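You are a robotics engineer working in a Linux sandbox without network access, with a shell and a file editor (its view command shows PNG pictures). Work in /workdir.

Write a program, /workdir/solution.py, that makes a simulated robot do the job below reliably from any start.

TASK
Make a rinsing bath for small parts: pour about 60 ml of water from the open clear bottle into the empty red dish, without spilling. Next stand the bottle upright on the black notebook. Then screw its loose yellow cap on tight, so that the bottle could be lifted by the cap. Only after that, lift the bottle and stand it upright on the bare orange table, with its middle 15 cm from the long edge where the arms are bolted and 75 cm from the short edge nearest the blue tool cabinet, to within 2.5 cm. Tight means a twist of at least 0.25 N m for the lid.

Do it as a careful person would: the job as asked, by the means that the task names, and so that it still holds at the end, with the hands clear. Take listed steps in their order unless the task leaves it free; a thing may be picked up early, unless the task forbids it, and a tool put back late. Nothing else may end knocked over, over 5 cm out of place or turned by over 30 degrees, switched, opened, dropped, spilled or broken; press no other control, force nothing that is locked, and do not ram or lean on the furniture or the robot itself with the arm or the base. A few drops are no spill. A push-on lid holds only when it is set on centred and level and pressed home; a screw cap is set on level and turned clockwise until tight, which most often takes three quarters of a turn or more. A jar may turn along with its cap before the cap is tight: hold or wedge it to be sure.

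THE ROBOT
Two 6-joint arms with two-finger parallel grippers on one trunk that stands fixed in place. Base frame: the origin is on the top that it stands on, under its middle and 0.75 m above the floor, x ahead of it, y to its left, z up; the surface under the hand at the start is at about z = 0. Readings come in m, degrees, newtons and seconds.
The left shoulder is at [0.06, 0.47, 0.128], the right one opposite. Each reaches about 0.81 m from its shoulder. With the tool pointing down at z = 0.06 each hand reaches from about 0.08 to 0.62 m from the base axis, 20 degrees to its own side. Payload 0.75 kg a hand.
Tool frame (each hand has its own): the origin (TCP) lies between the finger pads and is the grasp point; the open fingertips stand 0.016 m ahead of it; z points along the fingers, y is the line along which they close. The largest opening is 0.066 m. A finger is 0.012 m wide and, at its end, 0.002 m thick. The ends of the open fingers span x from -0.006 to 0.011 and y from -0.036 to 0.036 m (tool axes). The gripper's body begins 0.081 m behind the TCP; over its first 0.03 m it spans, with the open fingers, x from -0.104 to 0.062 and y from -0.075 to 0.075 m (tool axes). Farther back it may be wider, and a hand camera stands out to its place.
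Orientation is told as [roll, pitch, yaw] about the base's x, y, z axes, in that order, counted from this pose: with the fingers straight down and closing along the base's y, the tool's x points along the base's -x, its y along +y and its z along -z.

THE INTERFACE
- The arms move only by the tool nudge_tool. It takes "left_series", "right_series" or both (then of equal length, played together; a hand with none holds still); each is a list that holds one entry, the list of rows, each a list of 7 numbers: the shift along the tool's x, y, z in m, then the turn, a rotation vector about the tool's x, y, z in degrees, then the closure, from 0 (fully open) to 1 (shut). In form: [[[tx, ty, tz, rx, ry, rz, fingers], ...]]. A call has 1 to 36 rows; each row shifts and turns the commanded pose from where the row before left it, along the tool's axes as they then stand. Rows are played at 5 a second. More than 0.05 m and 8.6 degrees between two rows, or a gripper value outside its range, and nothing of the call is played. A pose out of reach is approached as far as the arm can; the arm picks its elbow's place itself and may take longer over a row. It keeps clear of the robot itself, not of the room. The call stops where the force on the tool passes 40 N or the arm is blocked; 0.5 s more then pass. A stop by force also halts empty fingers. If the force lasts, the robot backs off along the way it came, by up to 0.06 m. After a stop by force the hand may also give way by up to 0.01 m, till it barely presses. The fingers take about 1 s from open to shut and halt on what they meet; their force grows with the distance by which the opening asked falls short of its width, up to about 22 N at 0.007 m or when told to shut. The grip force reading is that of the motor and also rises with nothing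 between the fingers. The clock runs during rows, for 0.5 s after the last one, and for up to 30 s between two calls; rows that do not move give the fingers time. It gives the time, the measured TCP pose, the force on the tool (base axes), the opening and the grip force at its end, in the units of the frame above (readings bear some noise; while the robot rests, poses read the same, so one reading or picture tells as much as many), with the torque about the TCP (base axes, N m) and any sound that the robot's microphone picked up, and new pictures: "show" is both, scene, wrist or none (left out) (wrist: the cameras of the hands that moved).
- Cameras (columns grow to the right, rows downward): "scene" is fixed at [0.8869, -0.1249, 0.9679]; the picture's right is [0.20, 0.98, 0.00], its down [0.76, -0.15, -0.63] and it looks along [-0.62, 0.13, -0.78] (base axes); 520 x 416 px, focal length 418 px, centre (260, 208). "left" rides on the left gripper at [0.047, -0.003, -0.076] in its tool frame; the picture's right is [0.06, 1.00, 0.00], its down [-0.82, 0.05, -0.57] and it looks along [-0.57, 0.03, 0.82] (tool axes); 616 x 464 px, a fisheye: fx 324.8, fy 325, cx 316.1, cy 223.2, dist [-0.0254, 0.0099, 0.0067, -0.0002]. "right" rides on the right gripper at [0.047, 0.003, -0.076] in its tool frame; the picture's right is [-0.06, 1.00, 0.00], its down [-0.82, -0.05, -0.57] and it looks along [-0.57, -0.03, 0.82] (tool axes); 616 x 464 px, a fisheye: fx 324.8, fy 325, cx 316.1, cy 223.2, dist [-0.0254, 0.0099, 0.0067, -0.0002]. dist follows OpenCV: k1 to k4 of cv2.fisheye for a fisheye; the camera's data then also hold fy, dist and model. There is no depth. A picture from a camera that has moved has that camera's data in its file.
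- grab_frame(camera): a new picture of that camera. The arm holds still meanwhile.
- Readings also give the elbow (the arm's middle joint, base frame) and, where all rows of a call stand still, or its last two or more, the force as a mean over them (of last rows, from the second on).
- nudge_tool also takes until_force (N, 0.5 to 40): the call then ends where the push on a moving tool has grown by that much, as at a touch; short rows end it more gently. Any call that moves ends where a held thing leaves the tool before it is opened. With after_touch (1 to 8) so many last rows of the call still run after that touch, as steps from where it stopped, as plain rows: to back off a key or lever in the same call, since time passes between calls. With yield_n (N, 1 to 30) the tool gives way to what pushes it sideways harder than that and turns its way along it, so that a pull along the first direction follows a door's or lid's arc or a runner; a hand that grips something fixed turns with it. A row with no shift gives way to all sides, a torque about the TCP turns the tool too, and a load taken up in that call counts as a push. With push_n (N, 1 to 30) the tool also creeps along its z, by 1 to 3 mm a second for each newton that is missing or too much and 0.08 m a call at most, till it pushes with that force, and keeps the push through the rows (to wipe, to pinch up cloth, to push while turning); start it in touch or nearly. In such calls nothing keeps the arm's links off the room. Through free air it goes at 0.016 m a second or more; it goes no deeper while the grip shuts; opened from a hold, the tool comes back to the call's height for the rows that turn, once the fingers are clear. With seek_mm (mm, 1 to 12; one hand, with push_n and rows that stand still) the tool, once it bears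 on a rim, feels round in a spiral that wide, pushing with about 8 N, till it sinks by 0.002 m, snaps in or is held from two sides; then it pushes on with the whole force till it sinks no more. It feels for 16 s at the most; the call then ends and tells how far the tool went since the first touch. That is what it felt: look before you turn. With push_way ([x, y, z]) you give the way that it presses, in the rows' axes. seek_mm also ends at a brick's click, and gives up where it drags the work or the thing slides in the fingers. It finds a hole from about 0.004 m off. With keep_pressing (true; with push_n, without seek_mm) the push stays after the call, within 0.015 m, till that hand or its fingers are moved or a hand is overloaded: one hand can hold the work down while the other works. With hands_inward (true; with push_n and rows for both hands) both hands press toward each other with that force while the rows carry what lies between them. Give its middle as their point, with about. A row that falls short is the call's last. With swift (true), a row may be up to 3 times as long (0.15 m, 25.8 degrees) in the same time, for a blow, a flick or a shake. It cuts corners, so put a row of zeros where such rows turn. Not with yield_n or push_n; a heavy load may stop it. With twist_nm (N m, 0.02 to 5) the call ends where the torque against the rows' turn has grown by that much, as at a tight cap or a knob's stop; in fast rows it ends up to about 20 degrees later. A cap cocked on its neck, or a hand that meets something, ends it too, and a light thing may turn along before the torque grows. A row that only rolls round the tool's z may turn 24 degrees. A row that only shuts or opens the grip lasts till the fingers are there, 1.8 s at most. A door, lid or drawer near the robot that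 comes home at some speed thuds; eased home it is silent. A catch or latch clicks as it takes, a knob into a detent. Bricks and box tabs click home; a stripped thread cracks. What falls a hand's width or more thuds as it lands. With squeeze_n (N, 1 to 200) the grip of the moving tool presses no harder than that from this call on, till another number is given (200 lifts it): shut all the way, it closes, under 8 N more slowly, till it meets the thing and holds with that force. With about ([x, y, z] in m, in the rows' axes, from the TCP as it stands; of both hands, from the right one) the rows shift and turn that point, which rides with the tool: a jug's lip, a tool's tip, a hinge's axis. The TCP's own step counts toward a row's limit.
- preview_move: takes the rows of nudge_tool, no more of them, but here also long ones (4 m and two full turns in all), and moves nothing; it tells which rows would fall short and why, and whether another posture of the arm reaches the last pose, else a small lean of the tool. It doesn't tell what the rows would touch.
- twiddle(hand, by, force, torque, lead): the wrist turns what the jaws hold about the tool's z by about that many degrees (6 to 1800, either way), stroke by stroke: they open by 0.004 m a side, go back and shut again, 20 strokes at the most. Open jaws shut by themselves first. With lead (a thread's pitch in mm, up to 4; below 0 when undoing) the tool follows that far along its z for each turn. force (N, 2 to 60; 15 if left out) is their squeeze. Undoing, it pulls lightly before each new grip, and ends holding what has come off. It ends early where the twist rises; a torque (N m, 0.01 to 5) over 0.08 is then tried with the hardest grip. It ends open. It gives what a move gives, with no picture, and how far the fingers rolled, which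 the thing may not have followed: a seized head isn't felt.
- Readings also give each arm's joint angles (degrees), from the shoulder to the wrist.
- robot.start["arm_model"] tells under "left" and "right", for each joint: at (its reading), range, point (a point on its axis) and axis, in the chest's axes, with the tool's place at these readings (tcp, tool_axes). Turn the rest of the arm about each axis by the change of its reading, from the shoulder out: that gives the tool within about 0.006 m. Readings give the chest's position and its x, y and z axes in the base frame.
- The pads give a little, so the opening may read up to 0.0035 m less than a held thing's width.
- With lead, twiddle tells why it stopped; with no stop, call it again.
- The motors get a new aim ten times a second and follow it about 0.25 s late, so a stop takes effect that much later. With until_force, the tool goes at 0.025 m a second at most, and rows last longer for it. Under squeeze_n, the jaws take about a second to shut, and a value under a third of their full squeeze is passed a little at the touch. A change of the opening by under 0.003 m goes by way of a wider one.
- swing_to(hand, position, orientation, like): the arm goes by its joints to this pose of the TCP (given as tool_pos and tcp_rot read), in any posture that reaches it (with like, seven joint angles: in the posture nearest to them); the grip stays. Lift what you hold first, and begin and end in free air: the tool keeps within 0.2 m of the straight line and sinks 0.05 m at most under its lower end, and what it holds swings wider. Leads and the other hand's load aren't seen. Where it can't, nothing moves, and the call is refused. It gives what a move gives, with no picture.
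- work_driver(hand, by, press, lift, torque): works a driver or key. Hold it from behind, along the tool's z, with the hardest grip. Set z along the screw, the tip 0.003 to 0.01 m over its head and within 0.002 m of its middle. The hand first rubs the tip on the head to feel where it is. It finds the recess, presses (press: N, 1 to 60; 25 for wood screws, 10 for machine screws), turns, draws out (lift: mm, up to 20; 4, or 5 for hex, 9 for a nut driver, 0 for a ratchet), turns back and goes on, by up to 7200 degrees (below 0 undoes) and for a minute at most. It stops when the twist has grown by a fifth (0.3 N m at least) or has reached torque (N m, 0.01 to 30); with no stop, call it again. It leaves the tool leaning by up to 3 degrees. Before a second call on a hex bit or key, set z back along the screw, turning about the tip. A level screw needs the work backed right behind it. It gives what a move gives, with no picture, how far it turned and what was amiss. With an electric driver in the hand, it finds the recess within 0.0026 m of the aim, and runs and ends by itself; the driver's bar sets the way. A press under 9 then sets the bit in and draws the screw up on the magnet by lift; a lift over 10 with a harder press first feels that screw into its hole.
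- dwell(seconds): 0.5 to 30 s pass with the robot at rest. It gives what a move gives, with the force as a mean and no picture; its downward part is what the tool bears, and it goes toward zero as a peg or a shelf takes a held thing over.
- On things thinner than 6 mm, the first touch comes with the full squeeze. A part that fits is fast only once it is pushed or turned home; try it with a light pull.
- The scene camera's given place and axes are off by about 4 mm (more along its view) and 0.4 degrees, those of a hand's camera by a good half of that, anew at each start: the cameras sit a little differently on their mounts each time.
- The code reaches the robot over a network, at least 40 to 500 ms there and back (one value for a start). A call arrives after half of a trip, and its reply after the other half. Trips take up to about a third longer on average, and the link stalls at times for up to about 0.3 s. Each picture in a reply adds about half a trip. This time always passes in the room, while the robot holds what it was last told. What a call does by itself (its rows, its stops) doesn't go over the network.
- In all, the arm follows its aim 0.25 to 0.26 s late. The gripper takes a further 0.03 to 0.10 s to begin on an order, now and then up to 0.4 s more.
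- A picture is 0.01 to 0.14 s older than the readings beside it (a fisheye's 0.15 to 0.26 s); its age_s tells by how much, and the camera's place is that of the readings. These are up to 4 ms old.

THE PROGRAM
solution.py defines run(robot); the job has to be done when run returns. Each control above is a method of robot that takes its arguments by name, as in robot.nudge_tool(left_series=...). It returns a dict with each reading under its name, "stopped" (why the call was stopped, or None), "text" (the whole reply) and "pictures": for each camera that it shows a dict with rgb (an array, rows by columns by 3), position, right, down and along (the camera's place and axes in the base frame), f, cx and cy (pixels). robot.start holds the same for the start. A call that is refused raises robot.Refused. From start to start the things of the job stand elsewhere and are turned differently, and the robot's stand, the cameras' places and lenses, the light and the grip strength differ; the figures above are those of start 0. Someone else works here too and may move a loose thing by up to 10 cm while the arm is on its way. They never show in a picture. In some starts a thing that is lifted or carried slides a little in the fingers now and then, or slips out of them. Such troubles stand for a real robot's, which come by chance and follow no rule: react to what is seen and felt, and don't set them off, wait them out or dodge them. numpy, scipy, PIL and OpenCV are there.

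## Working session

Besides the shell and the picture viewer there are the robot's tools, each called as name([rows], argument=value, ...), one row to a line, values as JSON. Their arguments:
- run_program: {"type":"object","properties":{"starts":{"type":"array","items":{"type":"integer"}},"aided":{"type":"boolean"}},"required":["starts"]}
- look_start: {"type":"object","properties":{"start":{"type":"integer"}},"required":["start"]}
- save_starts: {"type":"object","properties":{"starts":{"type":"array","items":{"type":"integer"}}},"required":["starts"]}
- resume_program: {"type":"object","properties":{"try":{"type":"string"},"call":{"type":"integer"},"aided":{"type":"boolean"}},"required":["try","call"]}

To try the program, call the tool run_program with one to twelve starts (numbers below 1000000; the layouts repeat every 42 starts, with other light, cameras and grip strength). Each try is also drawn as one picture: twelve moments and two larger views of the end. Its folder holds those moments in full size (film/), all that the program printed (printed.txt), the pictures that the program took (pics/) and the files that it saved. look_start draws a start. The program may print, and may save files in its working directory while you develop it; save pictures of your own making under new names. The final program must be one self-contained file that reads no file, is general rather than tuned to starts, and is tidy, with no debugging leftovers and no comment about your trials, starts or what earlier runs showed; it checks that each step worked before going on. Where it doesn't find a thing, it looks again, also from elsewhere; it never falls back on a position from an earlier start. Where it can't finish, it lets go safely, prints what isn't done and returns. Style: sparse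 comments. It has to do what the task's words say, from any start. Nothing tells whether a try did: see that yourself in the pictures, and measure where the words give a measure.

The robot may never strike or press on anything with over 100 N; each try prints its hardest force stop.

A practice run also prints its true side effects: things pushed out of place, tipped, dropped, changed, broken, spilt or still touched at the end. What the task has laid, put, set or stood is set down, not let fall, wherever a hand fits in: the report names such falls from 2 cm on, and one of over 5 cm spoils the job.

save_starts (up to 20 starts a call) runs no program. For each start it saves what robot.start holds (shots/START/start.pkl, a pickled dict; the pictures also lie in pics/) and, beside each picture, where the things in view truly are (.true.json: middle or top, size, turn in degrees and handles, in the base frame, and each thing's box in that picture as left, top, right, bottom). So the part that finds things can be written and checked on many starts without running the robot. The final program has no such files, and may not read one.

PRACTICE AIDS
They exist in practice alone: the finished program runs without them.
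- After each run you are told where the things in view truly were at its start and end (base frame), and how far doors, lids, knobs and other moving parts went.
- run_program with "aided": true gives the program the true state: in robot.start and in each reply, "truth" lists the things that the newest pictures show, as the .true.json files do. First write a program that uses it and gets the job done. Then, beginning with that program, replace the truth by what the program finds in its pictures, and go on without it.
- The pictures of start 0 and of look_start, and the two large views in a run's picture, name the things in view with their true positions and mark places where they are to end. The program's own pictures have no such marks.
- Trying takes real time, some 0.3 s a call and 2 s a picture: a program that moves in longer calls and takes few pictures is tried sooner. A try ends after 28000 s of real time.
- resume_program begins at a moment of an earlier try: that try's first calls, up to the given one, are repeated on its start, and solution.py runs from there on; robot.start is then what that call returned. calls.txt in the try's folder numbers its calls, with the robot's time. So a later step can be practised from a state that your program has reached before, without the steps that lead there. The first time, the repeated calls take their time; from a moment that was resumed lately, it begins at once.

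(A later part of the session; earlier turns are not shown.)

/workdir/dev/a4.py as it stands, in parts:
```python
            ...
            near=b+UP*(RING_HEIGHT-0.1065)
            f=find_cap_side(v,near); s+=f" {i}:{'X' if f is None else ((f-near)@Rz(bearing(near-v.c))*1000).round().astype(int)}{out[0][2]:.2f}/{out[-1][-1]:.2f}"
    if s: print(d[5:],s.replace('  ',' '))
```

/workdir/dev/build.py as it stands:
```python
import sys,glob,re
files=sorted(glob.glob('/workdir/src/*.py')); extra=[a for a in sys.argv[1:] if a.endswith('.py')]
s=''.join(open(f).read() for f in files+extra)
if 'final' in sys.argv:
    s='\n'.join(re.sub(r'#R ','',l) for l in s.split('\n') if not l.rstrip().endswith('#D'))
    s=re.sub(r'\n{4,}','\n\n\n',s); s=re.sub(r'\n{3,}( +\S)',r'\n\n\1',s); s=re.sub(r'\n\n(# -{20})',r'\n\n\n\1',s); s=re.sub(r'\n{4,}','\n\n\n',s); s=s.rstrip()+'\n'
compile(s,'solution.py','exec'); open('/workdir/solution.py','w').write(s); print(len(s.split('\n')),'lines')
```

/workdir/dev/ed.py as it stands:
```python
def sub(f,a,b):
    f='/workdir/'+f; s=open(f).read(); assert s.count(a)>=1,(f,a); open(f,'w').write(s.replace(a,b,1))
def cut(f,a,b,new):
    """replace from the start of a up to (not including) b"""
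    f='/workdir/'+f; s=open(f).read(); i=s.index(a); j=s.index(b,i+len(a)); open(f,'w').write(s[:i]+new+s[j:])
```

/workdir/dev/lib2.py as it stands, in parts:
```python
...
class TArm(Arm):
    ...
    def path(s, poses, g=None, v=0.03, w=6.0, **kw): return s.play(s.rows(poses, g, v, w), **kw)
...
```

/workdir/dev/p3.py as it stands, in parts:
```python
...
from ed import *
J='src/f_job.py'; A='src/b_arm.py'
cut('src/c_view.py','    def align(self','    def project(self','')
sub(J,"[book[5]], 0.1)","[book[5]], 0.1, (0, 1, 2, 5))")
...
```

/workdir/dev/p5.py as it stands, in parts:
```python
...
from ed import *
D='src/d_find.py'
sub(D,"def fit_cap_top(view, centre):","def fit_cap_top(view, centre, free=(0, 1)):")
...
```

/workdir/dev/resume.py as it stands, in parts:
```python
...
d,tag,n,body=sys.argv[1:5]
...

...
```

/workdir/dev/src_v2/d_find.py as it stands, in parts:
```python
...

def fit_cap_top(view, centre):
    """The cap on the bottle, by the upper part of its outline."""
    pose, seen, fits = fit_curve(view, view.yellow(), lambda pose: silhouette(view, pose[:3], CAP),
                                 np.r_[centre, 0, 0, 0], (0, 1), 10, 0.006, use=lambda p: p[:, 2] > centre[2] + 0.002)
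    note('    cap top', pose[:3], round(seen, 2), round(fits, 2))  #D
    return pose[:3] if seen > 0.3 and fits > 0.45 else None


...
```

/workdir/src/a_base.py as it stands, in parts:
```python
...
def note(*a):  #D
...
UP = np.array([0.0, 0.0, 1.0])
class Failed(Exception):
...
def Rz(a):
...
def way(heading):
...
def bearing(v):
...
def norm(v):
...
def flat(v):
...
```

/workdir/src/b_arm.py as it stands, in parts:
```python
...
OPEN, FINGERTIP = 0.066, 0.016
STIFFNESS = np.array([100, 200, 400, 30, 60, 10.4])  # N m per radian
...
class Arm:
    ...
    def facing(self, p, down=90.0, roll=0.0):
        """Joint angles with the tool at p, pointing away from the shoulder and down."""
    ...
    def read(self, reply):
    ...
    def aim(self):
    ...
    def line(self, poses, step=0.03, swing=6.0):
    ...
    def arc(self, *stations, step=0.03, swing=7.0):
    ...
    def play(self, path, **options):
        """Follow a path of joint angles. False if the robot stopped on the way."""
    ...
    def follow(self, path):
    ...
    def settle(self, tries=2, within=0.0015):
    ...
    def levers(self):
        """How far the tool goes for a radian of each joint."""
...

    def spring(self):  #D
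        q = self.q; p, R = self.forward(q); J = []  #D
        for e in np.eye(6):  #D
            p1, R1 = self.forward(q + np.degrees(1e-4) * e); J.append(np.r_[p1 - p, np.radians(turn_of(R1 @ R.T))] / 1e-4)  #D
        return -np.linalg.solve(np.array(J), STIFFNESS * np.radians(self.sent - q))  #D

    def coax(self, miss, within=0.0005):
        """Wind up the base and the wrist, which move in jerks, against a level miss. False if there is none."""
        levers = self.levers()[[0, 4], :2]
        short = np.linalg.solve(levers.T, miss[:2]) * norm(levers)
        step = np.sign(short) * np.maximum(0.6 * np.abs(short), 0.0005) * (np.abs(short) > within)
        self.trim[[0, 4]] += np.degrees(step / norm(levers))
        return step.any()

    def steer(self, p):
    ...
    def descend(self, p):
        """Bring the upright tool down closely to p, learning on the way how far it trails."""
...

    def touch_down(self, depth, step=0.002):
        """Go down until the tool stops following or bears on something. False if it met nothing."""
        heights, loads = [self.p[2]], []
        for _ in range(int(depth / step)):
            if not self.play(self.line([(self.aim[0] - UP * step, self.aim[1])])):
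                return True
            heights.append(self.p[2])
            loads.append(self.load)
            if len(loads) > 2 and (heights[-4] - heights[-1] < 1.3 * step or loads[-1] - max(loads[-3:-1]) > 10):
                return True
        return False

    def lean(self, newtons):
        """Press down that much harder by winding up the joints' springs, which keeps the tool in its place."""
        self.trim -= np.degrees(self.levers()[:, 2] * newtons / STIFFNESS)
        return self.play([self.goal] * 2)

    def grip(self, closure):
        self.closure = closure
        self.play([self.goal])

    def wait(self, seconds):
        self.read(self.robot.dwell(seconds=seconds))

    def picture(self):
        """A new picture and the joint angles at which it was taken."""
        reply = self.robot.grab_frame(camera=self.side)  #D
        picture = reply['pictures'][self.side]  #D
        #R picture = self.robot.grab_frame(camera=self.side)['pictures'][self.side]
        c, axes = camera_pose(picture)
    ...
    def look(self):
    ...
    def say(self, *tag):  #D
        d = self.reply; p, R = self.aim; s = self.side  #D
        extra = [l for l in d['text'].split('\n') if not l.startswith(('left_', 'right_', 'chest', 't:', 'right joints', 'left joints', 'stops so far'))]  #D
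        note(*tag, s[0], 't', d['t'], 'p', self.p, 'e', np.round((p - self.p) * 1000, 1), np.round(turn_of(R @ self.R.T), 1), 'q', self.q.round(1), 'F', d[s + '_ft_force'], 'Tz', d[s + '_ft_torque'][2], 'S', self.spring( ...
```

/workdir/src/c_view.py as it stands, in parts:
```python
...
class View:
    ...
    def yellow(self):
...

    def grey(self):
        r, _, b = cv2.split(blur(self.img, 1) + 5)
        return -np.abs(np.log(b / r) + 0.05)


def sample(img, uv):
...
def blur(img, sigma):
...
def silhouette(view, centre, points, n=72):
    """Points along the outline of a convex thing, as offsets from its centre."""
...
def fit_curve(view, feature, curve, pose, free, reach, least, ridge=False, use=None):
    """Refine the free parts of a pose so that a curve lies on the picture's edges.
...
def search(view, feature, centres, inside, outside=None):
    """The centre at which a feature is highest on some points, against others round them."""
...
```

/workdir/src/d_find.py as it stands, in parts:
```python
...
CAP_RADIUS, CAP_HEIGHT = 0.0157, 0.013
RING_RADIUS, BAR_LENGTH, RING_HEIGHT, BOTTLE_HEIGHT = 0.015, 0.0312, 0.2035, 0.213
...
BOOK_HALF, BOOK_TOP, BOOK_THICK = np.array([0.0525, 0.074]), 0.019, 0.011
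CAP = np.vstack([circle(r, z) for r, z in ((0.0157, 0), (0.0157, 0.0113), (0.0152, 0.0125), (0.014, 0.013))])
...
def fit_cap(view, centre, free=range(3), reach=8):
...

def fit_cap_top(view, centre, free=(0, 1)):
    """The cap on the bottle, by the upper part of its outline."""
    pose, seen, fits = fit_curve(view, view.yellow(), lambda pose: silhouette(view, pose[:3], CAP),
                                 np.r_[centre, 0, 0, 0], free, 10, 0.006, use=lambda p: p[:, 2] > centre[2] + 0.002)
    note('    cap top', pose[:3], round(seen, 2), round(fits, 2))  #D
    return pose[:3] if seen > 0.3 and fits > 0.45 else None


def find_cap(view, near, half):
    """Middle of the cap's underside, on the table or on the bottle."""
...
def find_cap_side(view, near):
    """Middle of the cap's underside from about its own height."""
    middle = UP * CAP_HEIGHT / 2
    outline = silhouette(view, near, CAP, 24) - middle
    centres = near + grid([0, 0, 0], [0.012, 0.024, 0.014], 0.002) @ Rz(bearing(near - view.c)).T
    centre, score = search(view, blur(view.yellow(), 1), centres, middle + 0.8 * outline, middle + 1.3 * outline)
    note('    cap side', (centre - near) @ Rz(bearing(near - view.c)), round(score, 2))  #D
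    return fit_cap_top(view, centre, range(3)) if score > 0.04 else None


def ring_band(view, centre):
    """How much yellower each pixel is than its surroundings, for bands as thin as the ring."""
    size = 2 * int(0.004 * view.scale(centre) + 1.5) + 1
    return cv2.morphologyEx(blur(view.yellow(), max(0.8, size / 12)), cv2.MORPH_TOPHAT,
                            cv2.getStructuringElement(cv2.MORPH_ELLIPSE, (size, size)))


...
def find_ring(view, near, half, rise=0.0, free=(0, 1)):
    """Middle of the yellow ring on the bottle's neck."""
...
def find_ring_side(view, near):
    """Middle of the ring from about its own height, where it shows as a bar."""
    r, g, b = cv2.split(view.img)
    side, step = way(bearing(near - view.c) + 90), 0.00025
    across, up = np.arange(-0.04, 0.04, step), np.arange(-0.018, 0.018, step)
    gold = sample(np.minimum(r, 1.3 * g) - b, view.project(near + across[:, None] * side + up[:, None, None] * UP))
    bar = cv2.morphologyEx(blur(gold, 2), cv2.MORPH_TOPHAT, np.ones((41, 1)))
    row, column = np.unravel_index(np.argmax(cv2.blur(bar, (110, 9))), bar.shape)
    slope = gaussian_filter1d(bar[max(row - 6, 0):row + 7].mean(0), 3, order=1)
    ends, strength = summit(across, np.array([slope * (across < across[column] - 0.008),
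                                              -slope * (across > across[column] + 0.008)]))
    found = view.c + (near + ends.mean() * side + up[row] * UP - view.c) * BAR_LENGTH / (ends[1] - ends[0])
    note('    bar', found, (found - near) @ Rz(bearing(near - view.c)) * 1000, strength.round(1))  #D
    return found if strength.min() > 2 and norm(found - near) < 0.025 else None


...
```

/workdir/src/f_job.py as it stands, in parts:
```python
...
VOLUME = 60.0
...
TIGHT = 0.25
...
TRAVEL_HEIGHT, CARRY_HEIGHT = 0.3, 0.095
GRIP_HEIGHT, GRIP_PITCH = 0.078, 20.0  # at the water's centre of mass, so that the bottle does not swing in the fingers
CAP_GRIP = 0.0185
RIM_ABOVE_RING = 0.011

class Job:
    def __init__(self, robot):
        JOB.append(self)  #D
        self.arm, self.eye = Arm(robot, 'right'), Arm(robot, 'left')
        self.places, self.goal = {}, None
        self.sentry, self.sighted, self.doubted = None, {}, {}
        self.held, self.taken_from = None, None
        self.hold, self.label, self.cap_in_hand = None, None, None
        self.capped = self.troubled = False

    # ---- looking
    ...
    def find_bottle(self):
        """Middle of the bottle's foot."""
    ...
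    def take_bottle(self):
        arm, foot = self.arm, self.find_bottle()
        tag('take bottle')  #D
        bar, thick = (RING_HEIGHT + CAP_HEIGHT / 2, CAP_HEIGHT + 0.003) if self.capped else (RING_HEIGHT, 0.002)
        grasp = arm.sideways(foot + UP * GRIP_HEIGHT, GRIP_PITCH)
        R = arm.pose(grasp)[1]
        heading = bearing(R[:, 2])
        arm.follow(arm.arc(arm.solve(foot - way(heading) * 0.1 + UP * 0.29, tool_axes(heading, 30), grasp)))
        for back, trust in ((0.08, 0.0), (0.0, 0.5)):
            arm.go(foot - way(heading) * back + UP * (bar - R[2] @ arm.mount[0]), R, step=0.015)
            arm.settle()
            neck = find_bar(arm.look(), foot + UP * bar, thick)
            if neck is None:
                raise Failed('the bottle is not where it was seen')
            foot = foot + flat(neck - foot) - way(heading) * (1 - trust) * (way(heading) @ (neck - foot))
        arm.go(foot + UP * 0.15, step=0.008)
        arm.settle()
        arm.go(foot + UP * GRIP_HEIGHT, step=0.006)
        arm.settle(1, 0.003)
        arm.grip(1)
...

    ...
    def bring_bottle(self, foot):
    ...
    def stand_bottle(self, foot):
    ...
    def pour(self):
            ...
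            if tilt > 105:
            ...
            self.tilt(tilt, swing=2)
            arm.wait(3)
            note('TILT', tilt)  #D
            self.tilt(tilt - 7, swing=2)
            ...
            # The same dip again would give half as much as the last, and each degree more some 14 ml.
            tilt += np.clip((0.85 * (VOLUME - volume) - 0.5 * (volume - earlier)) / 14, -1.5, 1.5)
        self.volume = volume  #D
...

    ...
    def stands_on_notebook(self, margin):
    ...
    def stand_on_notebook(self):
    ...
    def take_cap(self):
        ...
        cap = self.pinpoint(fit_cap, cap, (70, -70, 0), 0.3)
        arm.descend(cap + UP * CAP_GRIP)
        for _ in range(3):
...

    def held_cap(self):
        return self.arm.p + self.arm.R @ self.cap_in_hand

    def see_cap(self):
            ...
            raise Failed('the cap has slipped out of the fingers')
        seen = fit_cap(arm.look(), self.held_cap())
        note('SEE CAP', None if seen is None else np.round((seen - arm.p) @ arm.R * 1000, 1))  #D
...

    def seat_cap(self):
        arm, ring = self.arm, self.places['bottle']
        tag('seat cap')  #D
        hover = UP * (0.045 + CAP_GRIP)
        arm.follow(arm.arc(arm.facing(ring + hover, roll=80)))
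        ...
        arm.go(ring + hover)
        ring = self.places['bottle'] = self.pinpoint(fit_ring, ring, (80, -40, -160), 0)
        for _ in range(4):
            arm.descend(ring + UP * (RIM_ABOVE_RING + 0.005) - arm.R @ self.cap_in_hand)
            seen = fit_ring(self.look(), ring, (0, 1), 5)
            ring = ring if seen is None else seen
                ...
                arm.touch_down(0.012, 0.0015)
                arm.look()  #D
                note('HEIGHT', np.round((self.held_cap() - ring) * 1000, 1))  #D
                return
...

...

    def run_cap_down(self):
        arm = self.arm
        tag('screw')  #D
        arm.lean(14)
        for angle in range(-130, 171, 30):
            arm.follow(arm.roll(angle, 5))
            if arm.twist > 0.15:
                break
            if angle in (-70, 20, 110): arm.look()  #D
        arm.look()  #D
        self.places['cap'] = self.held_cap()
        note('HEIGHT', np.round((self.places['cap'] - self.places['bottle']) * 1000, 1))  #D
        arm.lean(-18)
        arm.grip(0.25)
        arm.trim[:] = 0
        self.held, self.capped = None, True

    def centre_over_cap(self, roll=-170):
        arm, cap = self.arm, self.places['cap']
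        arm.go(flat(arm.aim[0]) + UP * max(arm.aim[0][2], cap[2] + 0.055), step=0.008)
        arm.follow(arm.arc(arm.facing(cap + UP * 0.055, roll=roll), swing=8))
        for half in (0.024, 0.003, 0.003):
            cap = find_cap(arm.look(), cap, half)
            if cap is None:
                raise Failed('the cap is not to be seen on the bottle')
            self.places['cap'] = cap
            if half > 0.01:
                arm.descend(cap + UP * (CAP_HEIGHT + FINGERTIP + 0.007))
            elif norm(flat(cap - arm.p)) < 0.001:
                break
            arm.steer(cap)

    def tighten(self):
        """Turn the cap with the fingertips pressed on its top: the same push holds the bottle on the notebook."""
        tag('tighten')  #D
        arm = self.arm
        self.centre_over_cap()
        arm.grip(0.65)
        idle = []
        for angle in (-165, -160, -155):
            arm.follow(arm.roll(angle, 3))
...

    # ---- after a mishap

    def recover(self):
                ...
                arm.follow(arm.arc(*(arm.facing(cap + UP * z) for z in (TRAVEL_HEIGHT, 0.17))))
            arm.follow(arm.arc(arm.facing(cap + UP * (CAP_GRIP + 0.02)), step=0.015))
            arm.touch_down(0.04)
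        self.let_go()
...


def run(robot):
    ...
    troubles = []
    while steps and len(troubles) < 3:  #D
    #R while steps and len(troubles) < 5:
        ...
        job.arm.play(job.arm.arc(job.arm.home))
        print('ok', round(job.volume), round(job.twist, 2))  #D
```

View /workdir/dev/v.png

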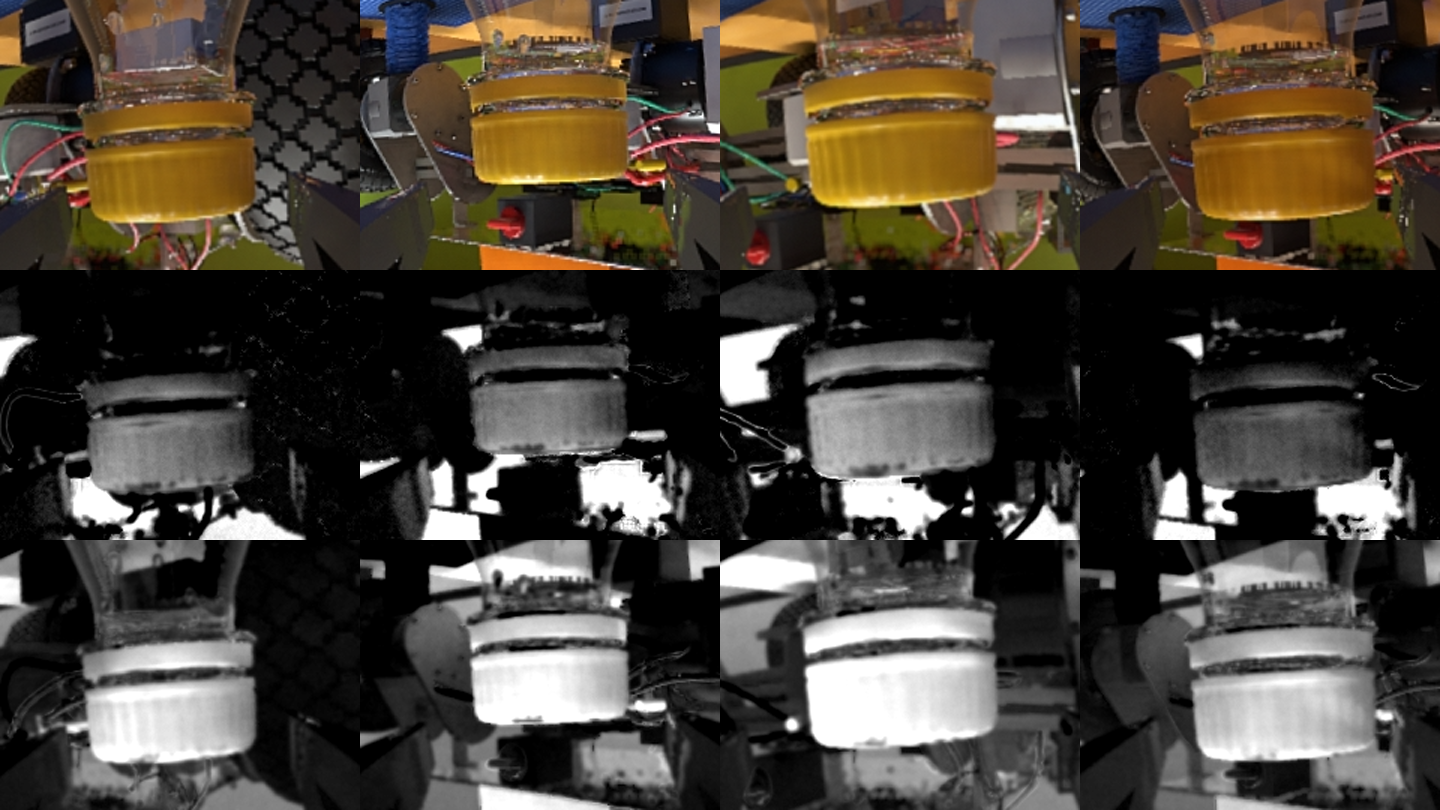

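```bash
cd /workdir; cat > dev/p6.py <<'E'
import sys; sys.path.insert(0,'dev')
from ed import *
D='src/d_find.py'
sub(D,"def fit_cap_top(view, centre, free=(0, 1)):","def fit_cap_top(view, centre):")
sub(D,"np.r_[centre, 0, 0, 0], free, 10, 0.006","np.r_[centre, 0, 0, 0], (0, 1), 10, 0.006")
sub('src/c_view.py',"    def grey(self):","""    def gold(self):
        r, g, b = cv2.split(self.img)
        return np.minimum(r, 1.3 * g) - b

    def grey(self):""")
cut(D,"    centre, score = search(view, blur(view.yellow(), 1), centres, middle + 0.8","\n\ndef ring_band",'''    centre, score = search(view, view.gold(), centres, middle + 0.85 * outline, middle + 1.2 * outline)
    note('    cap side', (centre - near) @ Rz(bearing(near - view.c)), round(score, 2))  #D
    pose, _, fits = fit_curve(view, view.gold(), lambda pose: silhouette(view, pose[:3], CAP),
                              np.r_[centre, 0, 0, 0], range(3), 5, 3)
    note('    cap side fit', (pose[:3] - near) @ Rz(bearing(near - view.c)), round(fits, 2))  #D
    return pose[:3] if score > 15 and fits > 0.5 else None
''')
sub(D,'''    r, g, b = cv2.split(view.img)
    side, step''','''    side, step''')
sub(D,"gold = sample(np.minimum(r, 1.3 * g) - b, view","gold = sample(view.gold(), view")
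E
python dev/p6.py; sed -i 's/{out\[0\]\[2\]:.2f}/{out[0][2]:.0f}/' dev/a4.py; python dev/a4.py
```

```text
027_start0  64:[-4 6 2]120/0.89 65:[-6 7 2]117/0.90
027_start5  80:[-3 -4 4]125/0.90 81:[-2 -4 4]132/0.90 83:[-2 -4 4]121/0.94 84:[-2 -5 4]97/0.85
027_start7  89:[ 6 -8 5]116/0.96 90:[ 5 -8 5]85/0.95 91:[ 5 -8 6]92/0.98 93:[ 7 -8 5]90/1.00 94:[ 5 -8 5]89/0.92
030_start0  90:[-5 6 2]121/0.99 91:[-5 6 2]105/0.86 94:[-6 6 2]116/0.93 95:[-5 6 2]113/0.92 96:[-6 6 2]109/0.89 98:[-5 6 2]138/0.97 99:[-5 5 2]101/0.88 100:[-6 6 2]110/0.92
030_start3  103:[ 8 -4 3]122/0.94 104:[ 8 -4 5]85/0.94 105:[ 8 -4 5]98/0.89 107:[ 8 -4 4]127/0.93 108:[ 7 -5 5]112/0.92
030_start6  91:[-6 1 8]135/0.92 92:[-4 3 7]95/0.92 95:[-4 1 5]122/0.81 96:[-7 2 7]120/0.88 105:[ 4 3 -2]116/0.89 106:[1 5 2]128/0.89
```

```bash
cd /workdir; cat > dev/p7.py <<'E'
import sys; sys.path.insert(0,'dev')
from ed import *
J='src/f_job.py'; A='src/b_arm.py'
cut(A,'    def touch_down(','    def grip(','''    def touch_down(self, depth, step=0.002):
        """Go down until the tool stops following or bears on something. False if it met nothing."""
        heights, loads, span = [self.p[2]], [self.load], round(0.006 / step)
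        for _ in range(int(depth / step)):
            if not self.play(self.line([(self.aim[0] - UP * step, self.aim[1])])):
                return True
            if len(heights) >= span and heights[-span] - self.p[2] < 0.0026:
                return True
            if self.load > max(15, np.median(loads[-5:]) + 7):
                return True
            heights.append(self.p[2])
            loads.append(self.load)
        return False

    def ease_up(self, height):
        floor = self.p[2]
        for _ in range(15):
            if self.p[2] < floor + height:
                self.go(self.aim[0] + UP * 0.0015)

    def wound(self, newtons):
        """The change of aims that presses down so much harder and leaves the tool in its place."""
        return -np.degrees(self.levers()[:, 2] * newtons / STIFFNESS)

    def lean(self, newtons):
        self.trim += self.wound(newtons)
        return self.play([self.goal] * 2)

''')
cut(A,'    def spring(self)','    def coax(','')
sub(A,"'S', self.spring()[:3].round(1), ","'S', '[0 0 0]', ")
cut(J,"        bar, thick = (RING","        grasp = arm.sideways","        find = find_cap_side if self.capped else find_ring_side\n")
cut(J,"        for back, trust in","        arm.go(foot + UP * 0.15",'''        for back in (0.08, 0.0):
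            arm.go(foot - way(heading) * back + UP * (RING_HEIGHT + 0.006 * self.capped - R[2] @ arm.mount[0]), R, 0.015)
            arm.settle()
            neck = find(arm.look(), foot + UP * RING_HEIGHT)
            if neck is None:
                raise Failed('the bottle is not where it was seen')
            foot = foot + flat(neck - foot)
''')
sub(J,"            arm.wait(3)\n","            arm.wait(float(np.clip((VOLUME - volume) / 8, 0.5, 3)))\n")
sub(J,"/ 14, -1.5, 1.5)","/ 14, 0.1, 1.5)")
cut(J,"        arm.descend(cap + UP * CAP_GRIP)","    def held_cap",'''        arm.descend(cap + UP * (FINGERTIP + 0.011))
        cap = self.centre_on_cap(cap)
        arm.grip(0.38)
        if not arm.touch_down(0.025, 0.001):
            raise Failed('the fingers did not meet the table')
        self.fingertip = arm.p[2] - cap[2]
        note('TIP', self.fingertip)  #D
        arm.ease_up(0.002)
        cap = self.centre_on_cap(cap)
        arm.grip(1)
        if not 0.027 < arm.width < 0.034:
            raise Failed('the fingers did not close on the cap')
        self.held, self.taken_from, self.cap_in_hand = 'cap', cap, (cap - arm.p) @ arm.R
        self.see_cap()
        depth = self.cap_in_hand[2]
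        arm.go(arm.aim[0] + UP * 0.03, step=0.008)
        self.see_cap()
        if self.cap_in_hand[2] > depth + 0.0025 or abs(self.cap_in_hand[0]) > 0.004:
            raise Failed('the cap has slid in the fingers')
        arm.follow(arm.arc(arm.facing(cap + UP * 0.17), arm.facing(flat(cap) + UP * TRAVEL_HEIGHT)))

    def centre_on_cap(self, cap):
        arm = self.arm
        for _ in range(3):
            cap = fit_cap(arm.look(), cap)
            if cap is None:
                raise Failed('the cap is not where it was seen')
            note('cap in hand', (cap - arm.p) @ arm.R)  #D
            if norm(flat(cap - arm.p)) < 0.001:
                break
            arm.steer(cap)
        return cap

''')
cut(J,"        seen = fit_cap(arm.look(), self.held_cap())","    def seat_cap",'''        seen = fit_cap(arm.look(), self.held_cap(), reach=14)
        note('SEE CAP', None if seen is None else np.round((seen - arm.p) @ arm.R * 1000, 1))  #D
        if seen is None:
            raise Failed('the cap is not to be seen in the fingers')
        self.cap_in_hand = (seen - arm.p) @ arm.R

''')
cut(J,"        hover = UP * (0.045 + CAP_GRIP)","        ring = self.places['bottle'] = self.pinpoint",'''        arm.follow(arm.arc(arm.facing(ring + UP * 0.09, roll=80)))
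        arm.settle(1, 0.004)
        self.see_cap()
        ring = find_ring(self.look(), ring, 0.03)
        if ring is None:
            raise Failed('the bottle is not where it was seen')
        arm.go(ring + UP * (0.045 + self.cap_in_hand[2]), step=0.01)
''')
sub(J,"        for _ in range(4):\n            arm.descend(ring","        for _ in range(4):\n            self.see_cap()\n            arm.descend(ring")
sub(J,'''                arm.look()  #D
                note('HEIGHT', np.round((self.held_cap() - ring)''','''                note('HEIGHT', np.round((self.held_cap() - ring)''')
cut(J,"    def run_cap_down(self):","    # ---- after a mishap",'''    def run_cap_down(self):
        arm = self.arm
        tag('screw')  #D
        self.see_cap()
        seated = self.places['cap'] = self.held_cap()
        self.held, self.capped = None, True
        arm.lean(12)
        arm.follow(arm.roll(150, 5))
        self.see_cap()
        self.places['cap'] = self.held_cap()
        note('HEIGHT', np.round((self.places['cap'] - self.places['bottle']) * 1000, 1), round((seated - self.held_cap())[2] * 1000, 1), arm.twist)  #D
        if (seated - self.held_cap())[2] < 0.0012:
            arm.follow(arm.roll(-172, 5))
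            self.held, self.capped = 'cap', False
            raise Failed('the cap does not run down its thread')
        arm.lean(-15)
        arm.grip(0)

    def centre_over_cap(self, roll):
        arm, cap = self.arm, self.places['cap']
        arm.trim[:] = 0
        arm.go(flat(arm.aim[0]) + UP * max(arm.aim[0][2], cap[2] + 0.065), step=0.008)
        arm.follow(arm.arc(arm.facing(cap + UP * 0.065, roll=roll), swing=8))
        for half in (0.027, 0.003, 0.003):
            cap = find_cap(arm.look(), cap, half)
            if cap is None:
                raise Failed('the cap is not to be seen on the bottle')
            self.places['cap'] = cap
            if half > 0.01:
                arm.descend(cap + UP * (CAP_HEIGHT + self.fingertip + 0.008))
            elif norm(flat(cap - arm.p)) < 0.001:
                break
            arm.steer(cap)

    def twist_home(self, roll, torque):
        """Turn the cap with the fingertips pressed ever harder on its top, which also holds the bottle on the notebook."""
        arm = self.arm
        self.centre_over_cap(roll)
        arm.grip(0.64)
        note('DOWN')  #D
        if not arm.touch_down(0.022):
            raise Failed('the fingers did not meet the cap')
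        arm.look()  #D
        rest, wound = arm.goal, arm.wound(PRESS)
        stopped = not arm.play([rest + wound * min(i / 12, 1) + [0, 0, 0, 0, 0, 2 * i] for i in range(1, 18)], twist_nm=torque)
        tight = stopped and 'torque' in arm.reply['stopped']
        note('TWIST', roll, torque, (arm.reply['stopped'] or f'- {arm.twist} {arm.load}')[:60])  #D
        arm.look()  #D
        note('UP')  #D
        if not stopped:
            arm.follow([np.r_[rest[:5], arm.goal[5]]])
        arm.go(arm.aim[0] + UP * 0.02, step=0.004)
        arm.grip(0)
        return tight

    def tighten(self):
        tag('tighten')  #D
        for roll, margin in zip((-20, -65, 25, -110, -20, -65, 25, -110), np.linspace(0.035, 0.005, 8)):
            self.twist = (roll, margin)  #D
            if self.twist_home(roll, TIGHT + float(margin)):
                self.places['cap'][2] = BOOK_TOP + RING_HEIGHT
                return
        raise Failed('the cap is not tight')

    def close(self):
        if self.troubled and not self.stands_on_notebook(0.012):
            self.stand_on_notebook()
        if not self.capped:
            self.take_cap()
            self.seat_cap()
            self.run_cap_down()
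        self.tighten()

    def carry(self):
        self.take_bottle()
        tag('carry')  #D
        self.bring_bottle(self.goal - self.overshoot)
        self.stand_bottle(self.goal - self.overshoot)
        miss = flat(self.find_bottle() - self.goal)
        note('END', miss, self.goal)  #D
        if norm(miss) > 0.011:
            self.overshoot += miss * min(0.7, 0.012 / norm(miss))
            raise Failed('the bottle is not at its place')

''')
sub(J,"        self.hold, self.label, self.cap_in_hand = None, None, None\n","        self.hold, self.label, self.cap_in_hand = None, None, None\n        self.fingertip, self.overshoot = FINGERTIP, np.zeros(3)\n")
sub(J,"CAP_GRIP = 0.0185\n","PRESS = 30.0\n")
sub(J,"arm.facing(cap + UP * (CAP_GRIP + 0.02)), step=0.015))\n            arm.touch_down(0.04)","arm.facing(cap + UP * (self.cap_in_hand[2] + 0.015)), step=0.01))\n            arm.touch_down(0.04, 0.001)")
sub(J,"round(job.twist, 2))","job.twist[0], round(job.twist[1], 3))")
sub(J,"while steps and len(troubles) < 3:  #D","while steps and len(troubles) < 4:  #D")
E
python dev/p7.py; grep -n "CAP_GRIP" src/*.py; cat > dev/exp19.py <<'E'


def go(self):
    self.fingertip = self.cap_in_hand[2] - 0.001
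    tag('tighten')
    for roll, tq in ((-20, 0.28), (-20, 0.3), (-65, 0.3), (25, 0.3), (-110, 0.3)):
        ok = self.twist_home(roll, tq)
    print(open('notes.txt').read().count('torque grew') // 2)
E
python dev/resume.py 030_start0 tighten 0 dev/exp19.py
```

```text
1329 lines
try 030_start0 call 241 t 470.9
```

resume_program(try="030_start0", call=241, aided=true)

```text
start 0: the program ran to its end; ended at 658 s after 120 calls; force stops 3, the hardest at 40 N; side effects: none; picture: runs/032_start0/film.png
truly, at the start (base frame, m): water bottle middle [0.052, -0.217, 0.107], turned 144.0 degrees; red parts dish middle [0.252, -0.325, 0.023], turned -112.0 degrees; notebook middle [0.454, -0.299, 0.013], turned 166.0 degrees; table front strip top [0.04, 0.15, 0.0], turned -90.0 degrees; front port wheel middle [0.455, 0.376, 0.144], turned to -0.0 degrees (shut 0.0, open 360.0); mouse cord middle [0.387, 0.45, 0.006]; mouse scroll wheel middle [0.365, 0.244, 0.025], turned to 0.0 degrees (shut 0.0, open 360.0); rear port wheel middle [0.404, -0.09, 0.178], turned to -0.0 degrees (shut 0.0, open 360.0); lid middle [0.08, -0.3, 0.007], turned -90.0 degrees; pendant reverse key middle [0.306, 0.741, 0.033], slid to -0.0 (shut 0.0, open 0.002); pliers middle [0.29, -0.678, 0.008], turned -10.0 degrees; computer mouse middle [0.357, 0.213, 0.019], turned -106.0 degrees; small cutting mat middle [0.49, -0.276, 0.005], turned -89.0 degrees; pendant power knob middle [0.258, 0.764, 0.037], turned to 0.0 degrees (shut 0.0, open 90.0); pendant spin key middle [0.302, 0.77, 0.033], slid to -0.0 (shut 0.0, open 0.002); deck screw middle [0.609, 0.173, 0.347], turned -90.0 degrees
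truly, at the end (base frame, m): water bottle middle [0.462, -0.318, 0.125], turned -44.0 degrees; red parts dish middle [0.252, -0.325, 0.023], turned -112.0 degrees; notebook middle [0.454, -0.298, 0.013], turned 165.0 degrees; table front strip top [0.04, 0.15, 0.0], turned -90.0 degrees; lid middle [0.462, -0.318, 0.229], turned -18.0 degrees; front port wheel middle [0.455, 0.376, 0.144], turned to -0.0 degrees (shut 0.0, open 360.0); rear port wheel middle [0.404, -0.09, 0.178], turned to -0.0 degrees (shut 0.0, open 360.0); small cutting mat middle [0.49, -0.276, 0.005], turned -89.0 degrees; large cutting mat middle [0.625, -0.259, 0.002], turned -89.0 degrees; mouse cord middle [0.387, 0.45, 0.006]; deck screw middle [0.61, -0.012, 0.347], turned -90.0 degrees; red wire spool middle [0.617, -0.097, 0.046], turned -90.0 degrees; mouse scroll wheel middle [0.365, 0.244, 0.025], turned to 0.0 degrees (shut 0.0, open 360.0); short cross screwdriver middle [0.696, -0.527, 0.017], turned -3.0 degrees; green wire spool middle [0.572, 0.375, 0.056], turned -90.0 degrees; pendant reverse key middle [0.306, 0.741, 0.033], slid to -0.0 (shut 0.0, open 0.002)
truly, parts that move: front port wheel turns from 0 (shut) to 360 (open) degrees: -0 at the start, -0 to -0 on the way, -0 at the end; mouse scroll wheel turns from 0 (shut) to 360 (open) degrees: 0 at the start, 0 to 0 on the way, 0 at the end; rear port wheel turns from 0 (shut) to 360 (open) degrees: -0 at the start, -0 to -0 on the way, -0 at the end; pendant reverse key slides from 0 (shut) to 2 (open) mm: -0 at the start, -0 to -0 on the way, -0 at the end; pendant power knob turns from 0 (shut) to 90 (open) degrees: 0 at the start, 0 to 0 on the way, 0 at the end; pendant spin key slides from 0 (shut) to 2 (open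) mm: -0 at the start, -0 to -0 on the way, -0 at the end; pendant forward key slides from 0 (shut) to 2 (open) mm: -0 at the start, -0 to -0 on the way, -0 at the end; drill chuck turns from 0 (shut) to 360 (open) degrees: -0 at the start, -0 to -0 on the way, -0 at the end
0
```

```bash
cd /workdir; python dev/tw.py 032_start0 | sed 's/S 0 0 0 //' | grep -v "STOP$" | cut -c1-130
```

```text
----- 032_start0
    p 469.2 -316.3 257.2 q6 -20 F 13 5 5 Tz 0.02 lag -0.06  idle
    p 468.5 -316.4 252.7 q6 -20 F 18 8 11 Tz 0.04 lag -0.04  | b 476 -318 55 0 rel 37
TWIST -20 0.28 stopped in row 14 (right hand): the force on the tool passed
    p 466.4 -316.4 252.3 q6 5 F -6 -4 -3 Tz 0.00 lag 1.70 STOP | b 475 -317 46 0 rel 29
    p 468.3 -315.7 259.5 q6 -19 F 13 5 4 Tz -0.01 lag 0.07  idle
    p 468.5 -315.5 252.5 q6 -19 F 17 7 11 Tz -0.03 lag 0.07  | b 475 -317 46 0 rel 29
TWIST -20 0.3 - 0.32 32.1
    p 465.5 -316.6 251.3 q6 14 F 4 -1 32 Tz 0.32 lag 0.32  | b 472 -316 21 0 rel 27
    p 464.8 -315.2 260.3 q6 -64 F 15 7 7 Tz -0.03 lag 0.05  idle
    p 465.4 -315.8 252.6 q6 -64 F 19 7 10 Tz -0.06 lag 0.05  | b 472 -316 20 0 rel 27
TWIST -65 0.3 - 0.33 26.3
    p 462.4 -316.8 251.5 q6 -31 F 1 -1 26 Tz 0.33 lag 0.31  | b 47 -315 -5 0 rel 28
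    p 461.3 -314.3 258.3 q6 26 F 19 7 8 Tz -0.03 lag 0.11  idle
    p 461.2 -314.6 252.7 q6 26 F 17 7 12 Tz 0.00 lag 0.12  | b 47 -315 -5 0 rel 27
TWIST 25 0.3 - 0.27 29.4
    p 458.2 -316.6 251.3 q6 59 F -1 -2 29 Tz 0.27 lag 0.32  | b 465 -316 -29 0 rel 27
    p 455.5 -315.5 261.0 q6 -108 F -3 -2 -8 Tz 0.06 lag 0.09  idle
    p 455.3 -316.0 252.5 q6 -108 F 15 6 14 Tz -0.02 lag 0.08  | b 465 -316 -30 0 rel 28
TWIST -110 0.3 stopped in row 17 (right hand): the force on the tool passed
    p 453.7 -319.8 252.2 q6 -80 F 0 -0 3 Tz -0.01 lag 1.03 STOP | b 462 -318 -44 0 rel 26
```

```bash
cd /workdir; sed -i 's/np.linspace(0.035, 0.005, 8)/np.linspace(0.019, 0.005, 8)/' src/f_job.py; python dev/build.py; python dev/dry.py 2>&1 | tail -5
```

```text
1310 lines
  File "<string>", line 1295, in run
  File "<string>", line 1014, in pour
  File "<string>", line 943, in take_bottle
  File "<string>", line 596, in find_ring_side
AttributeError: 'V' object has no attribute 'c'
```

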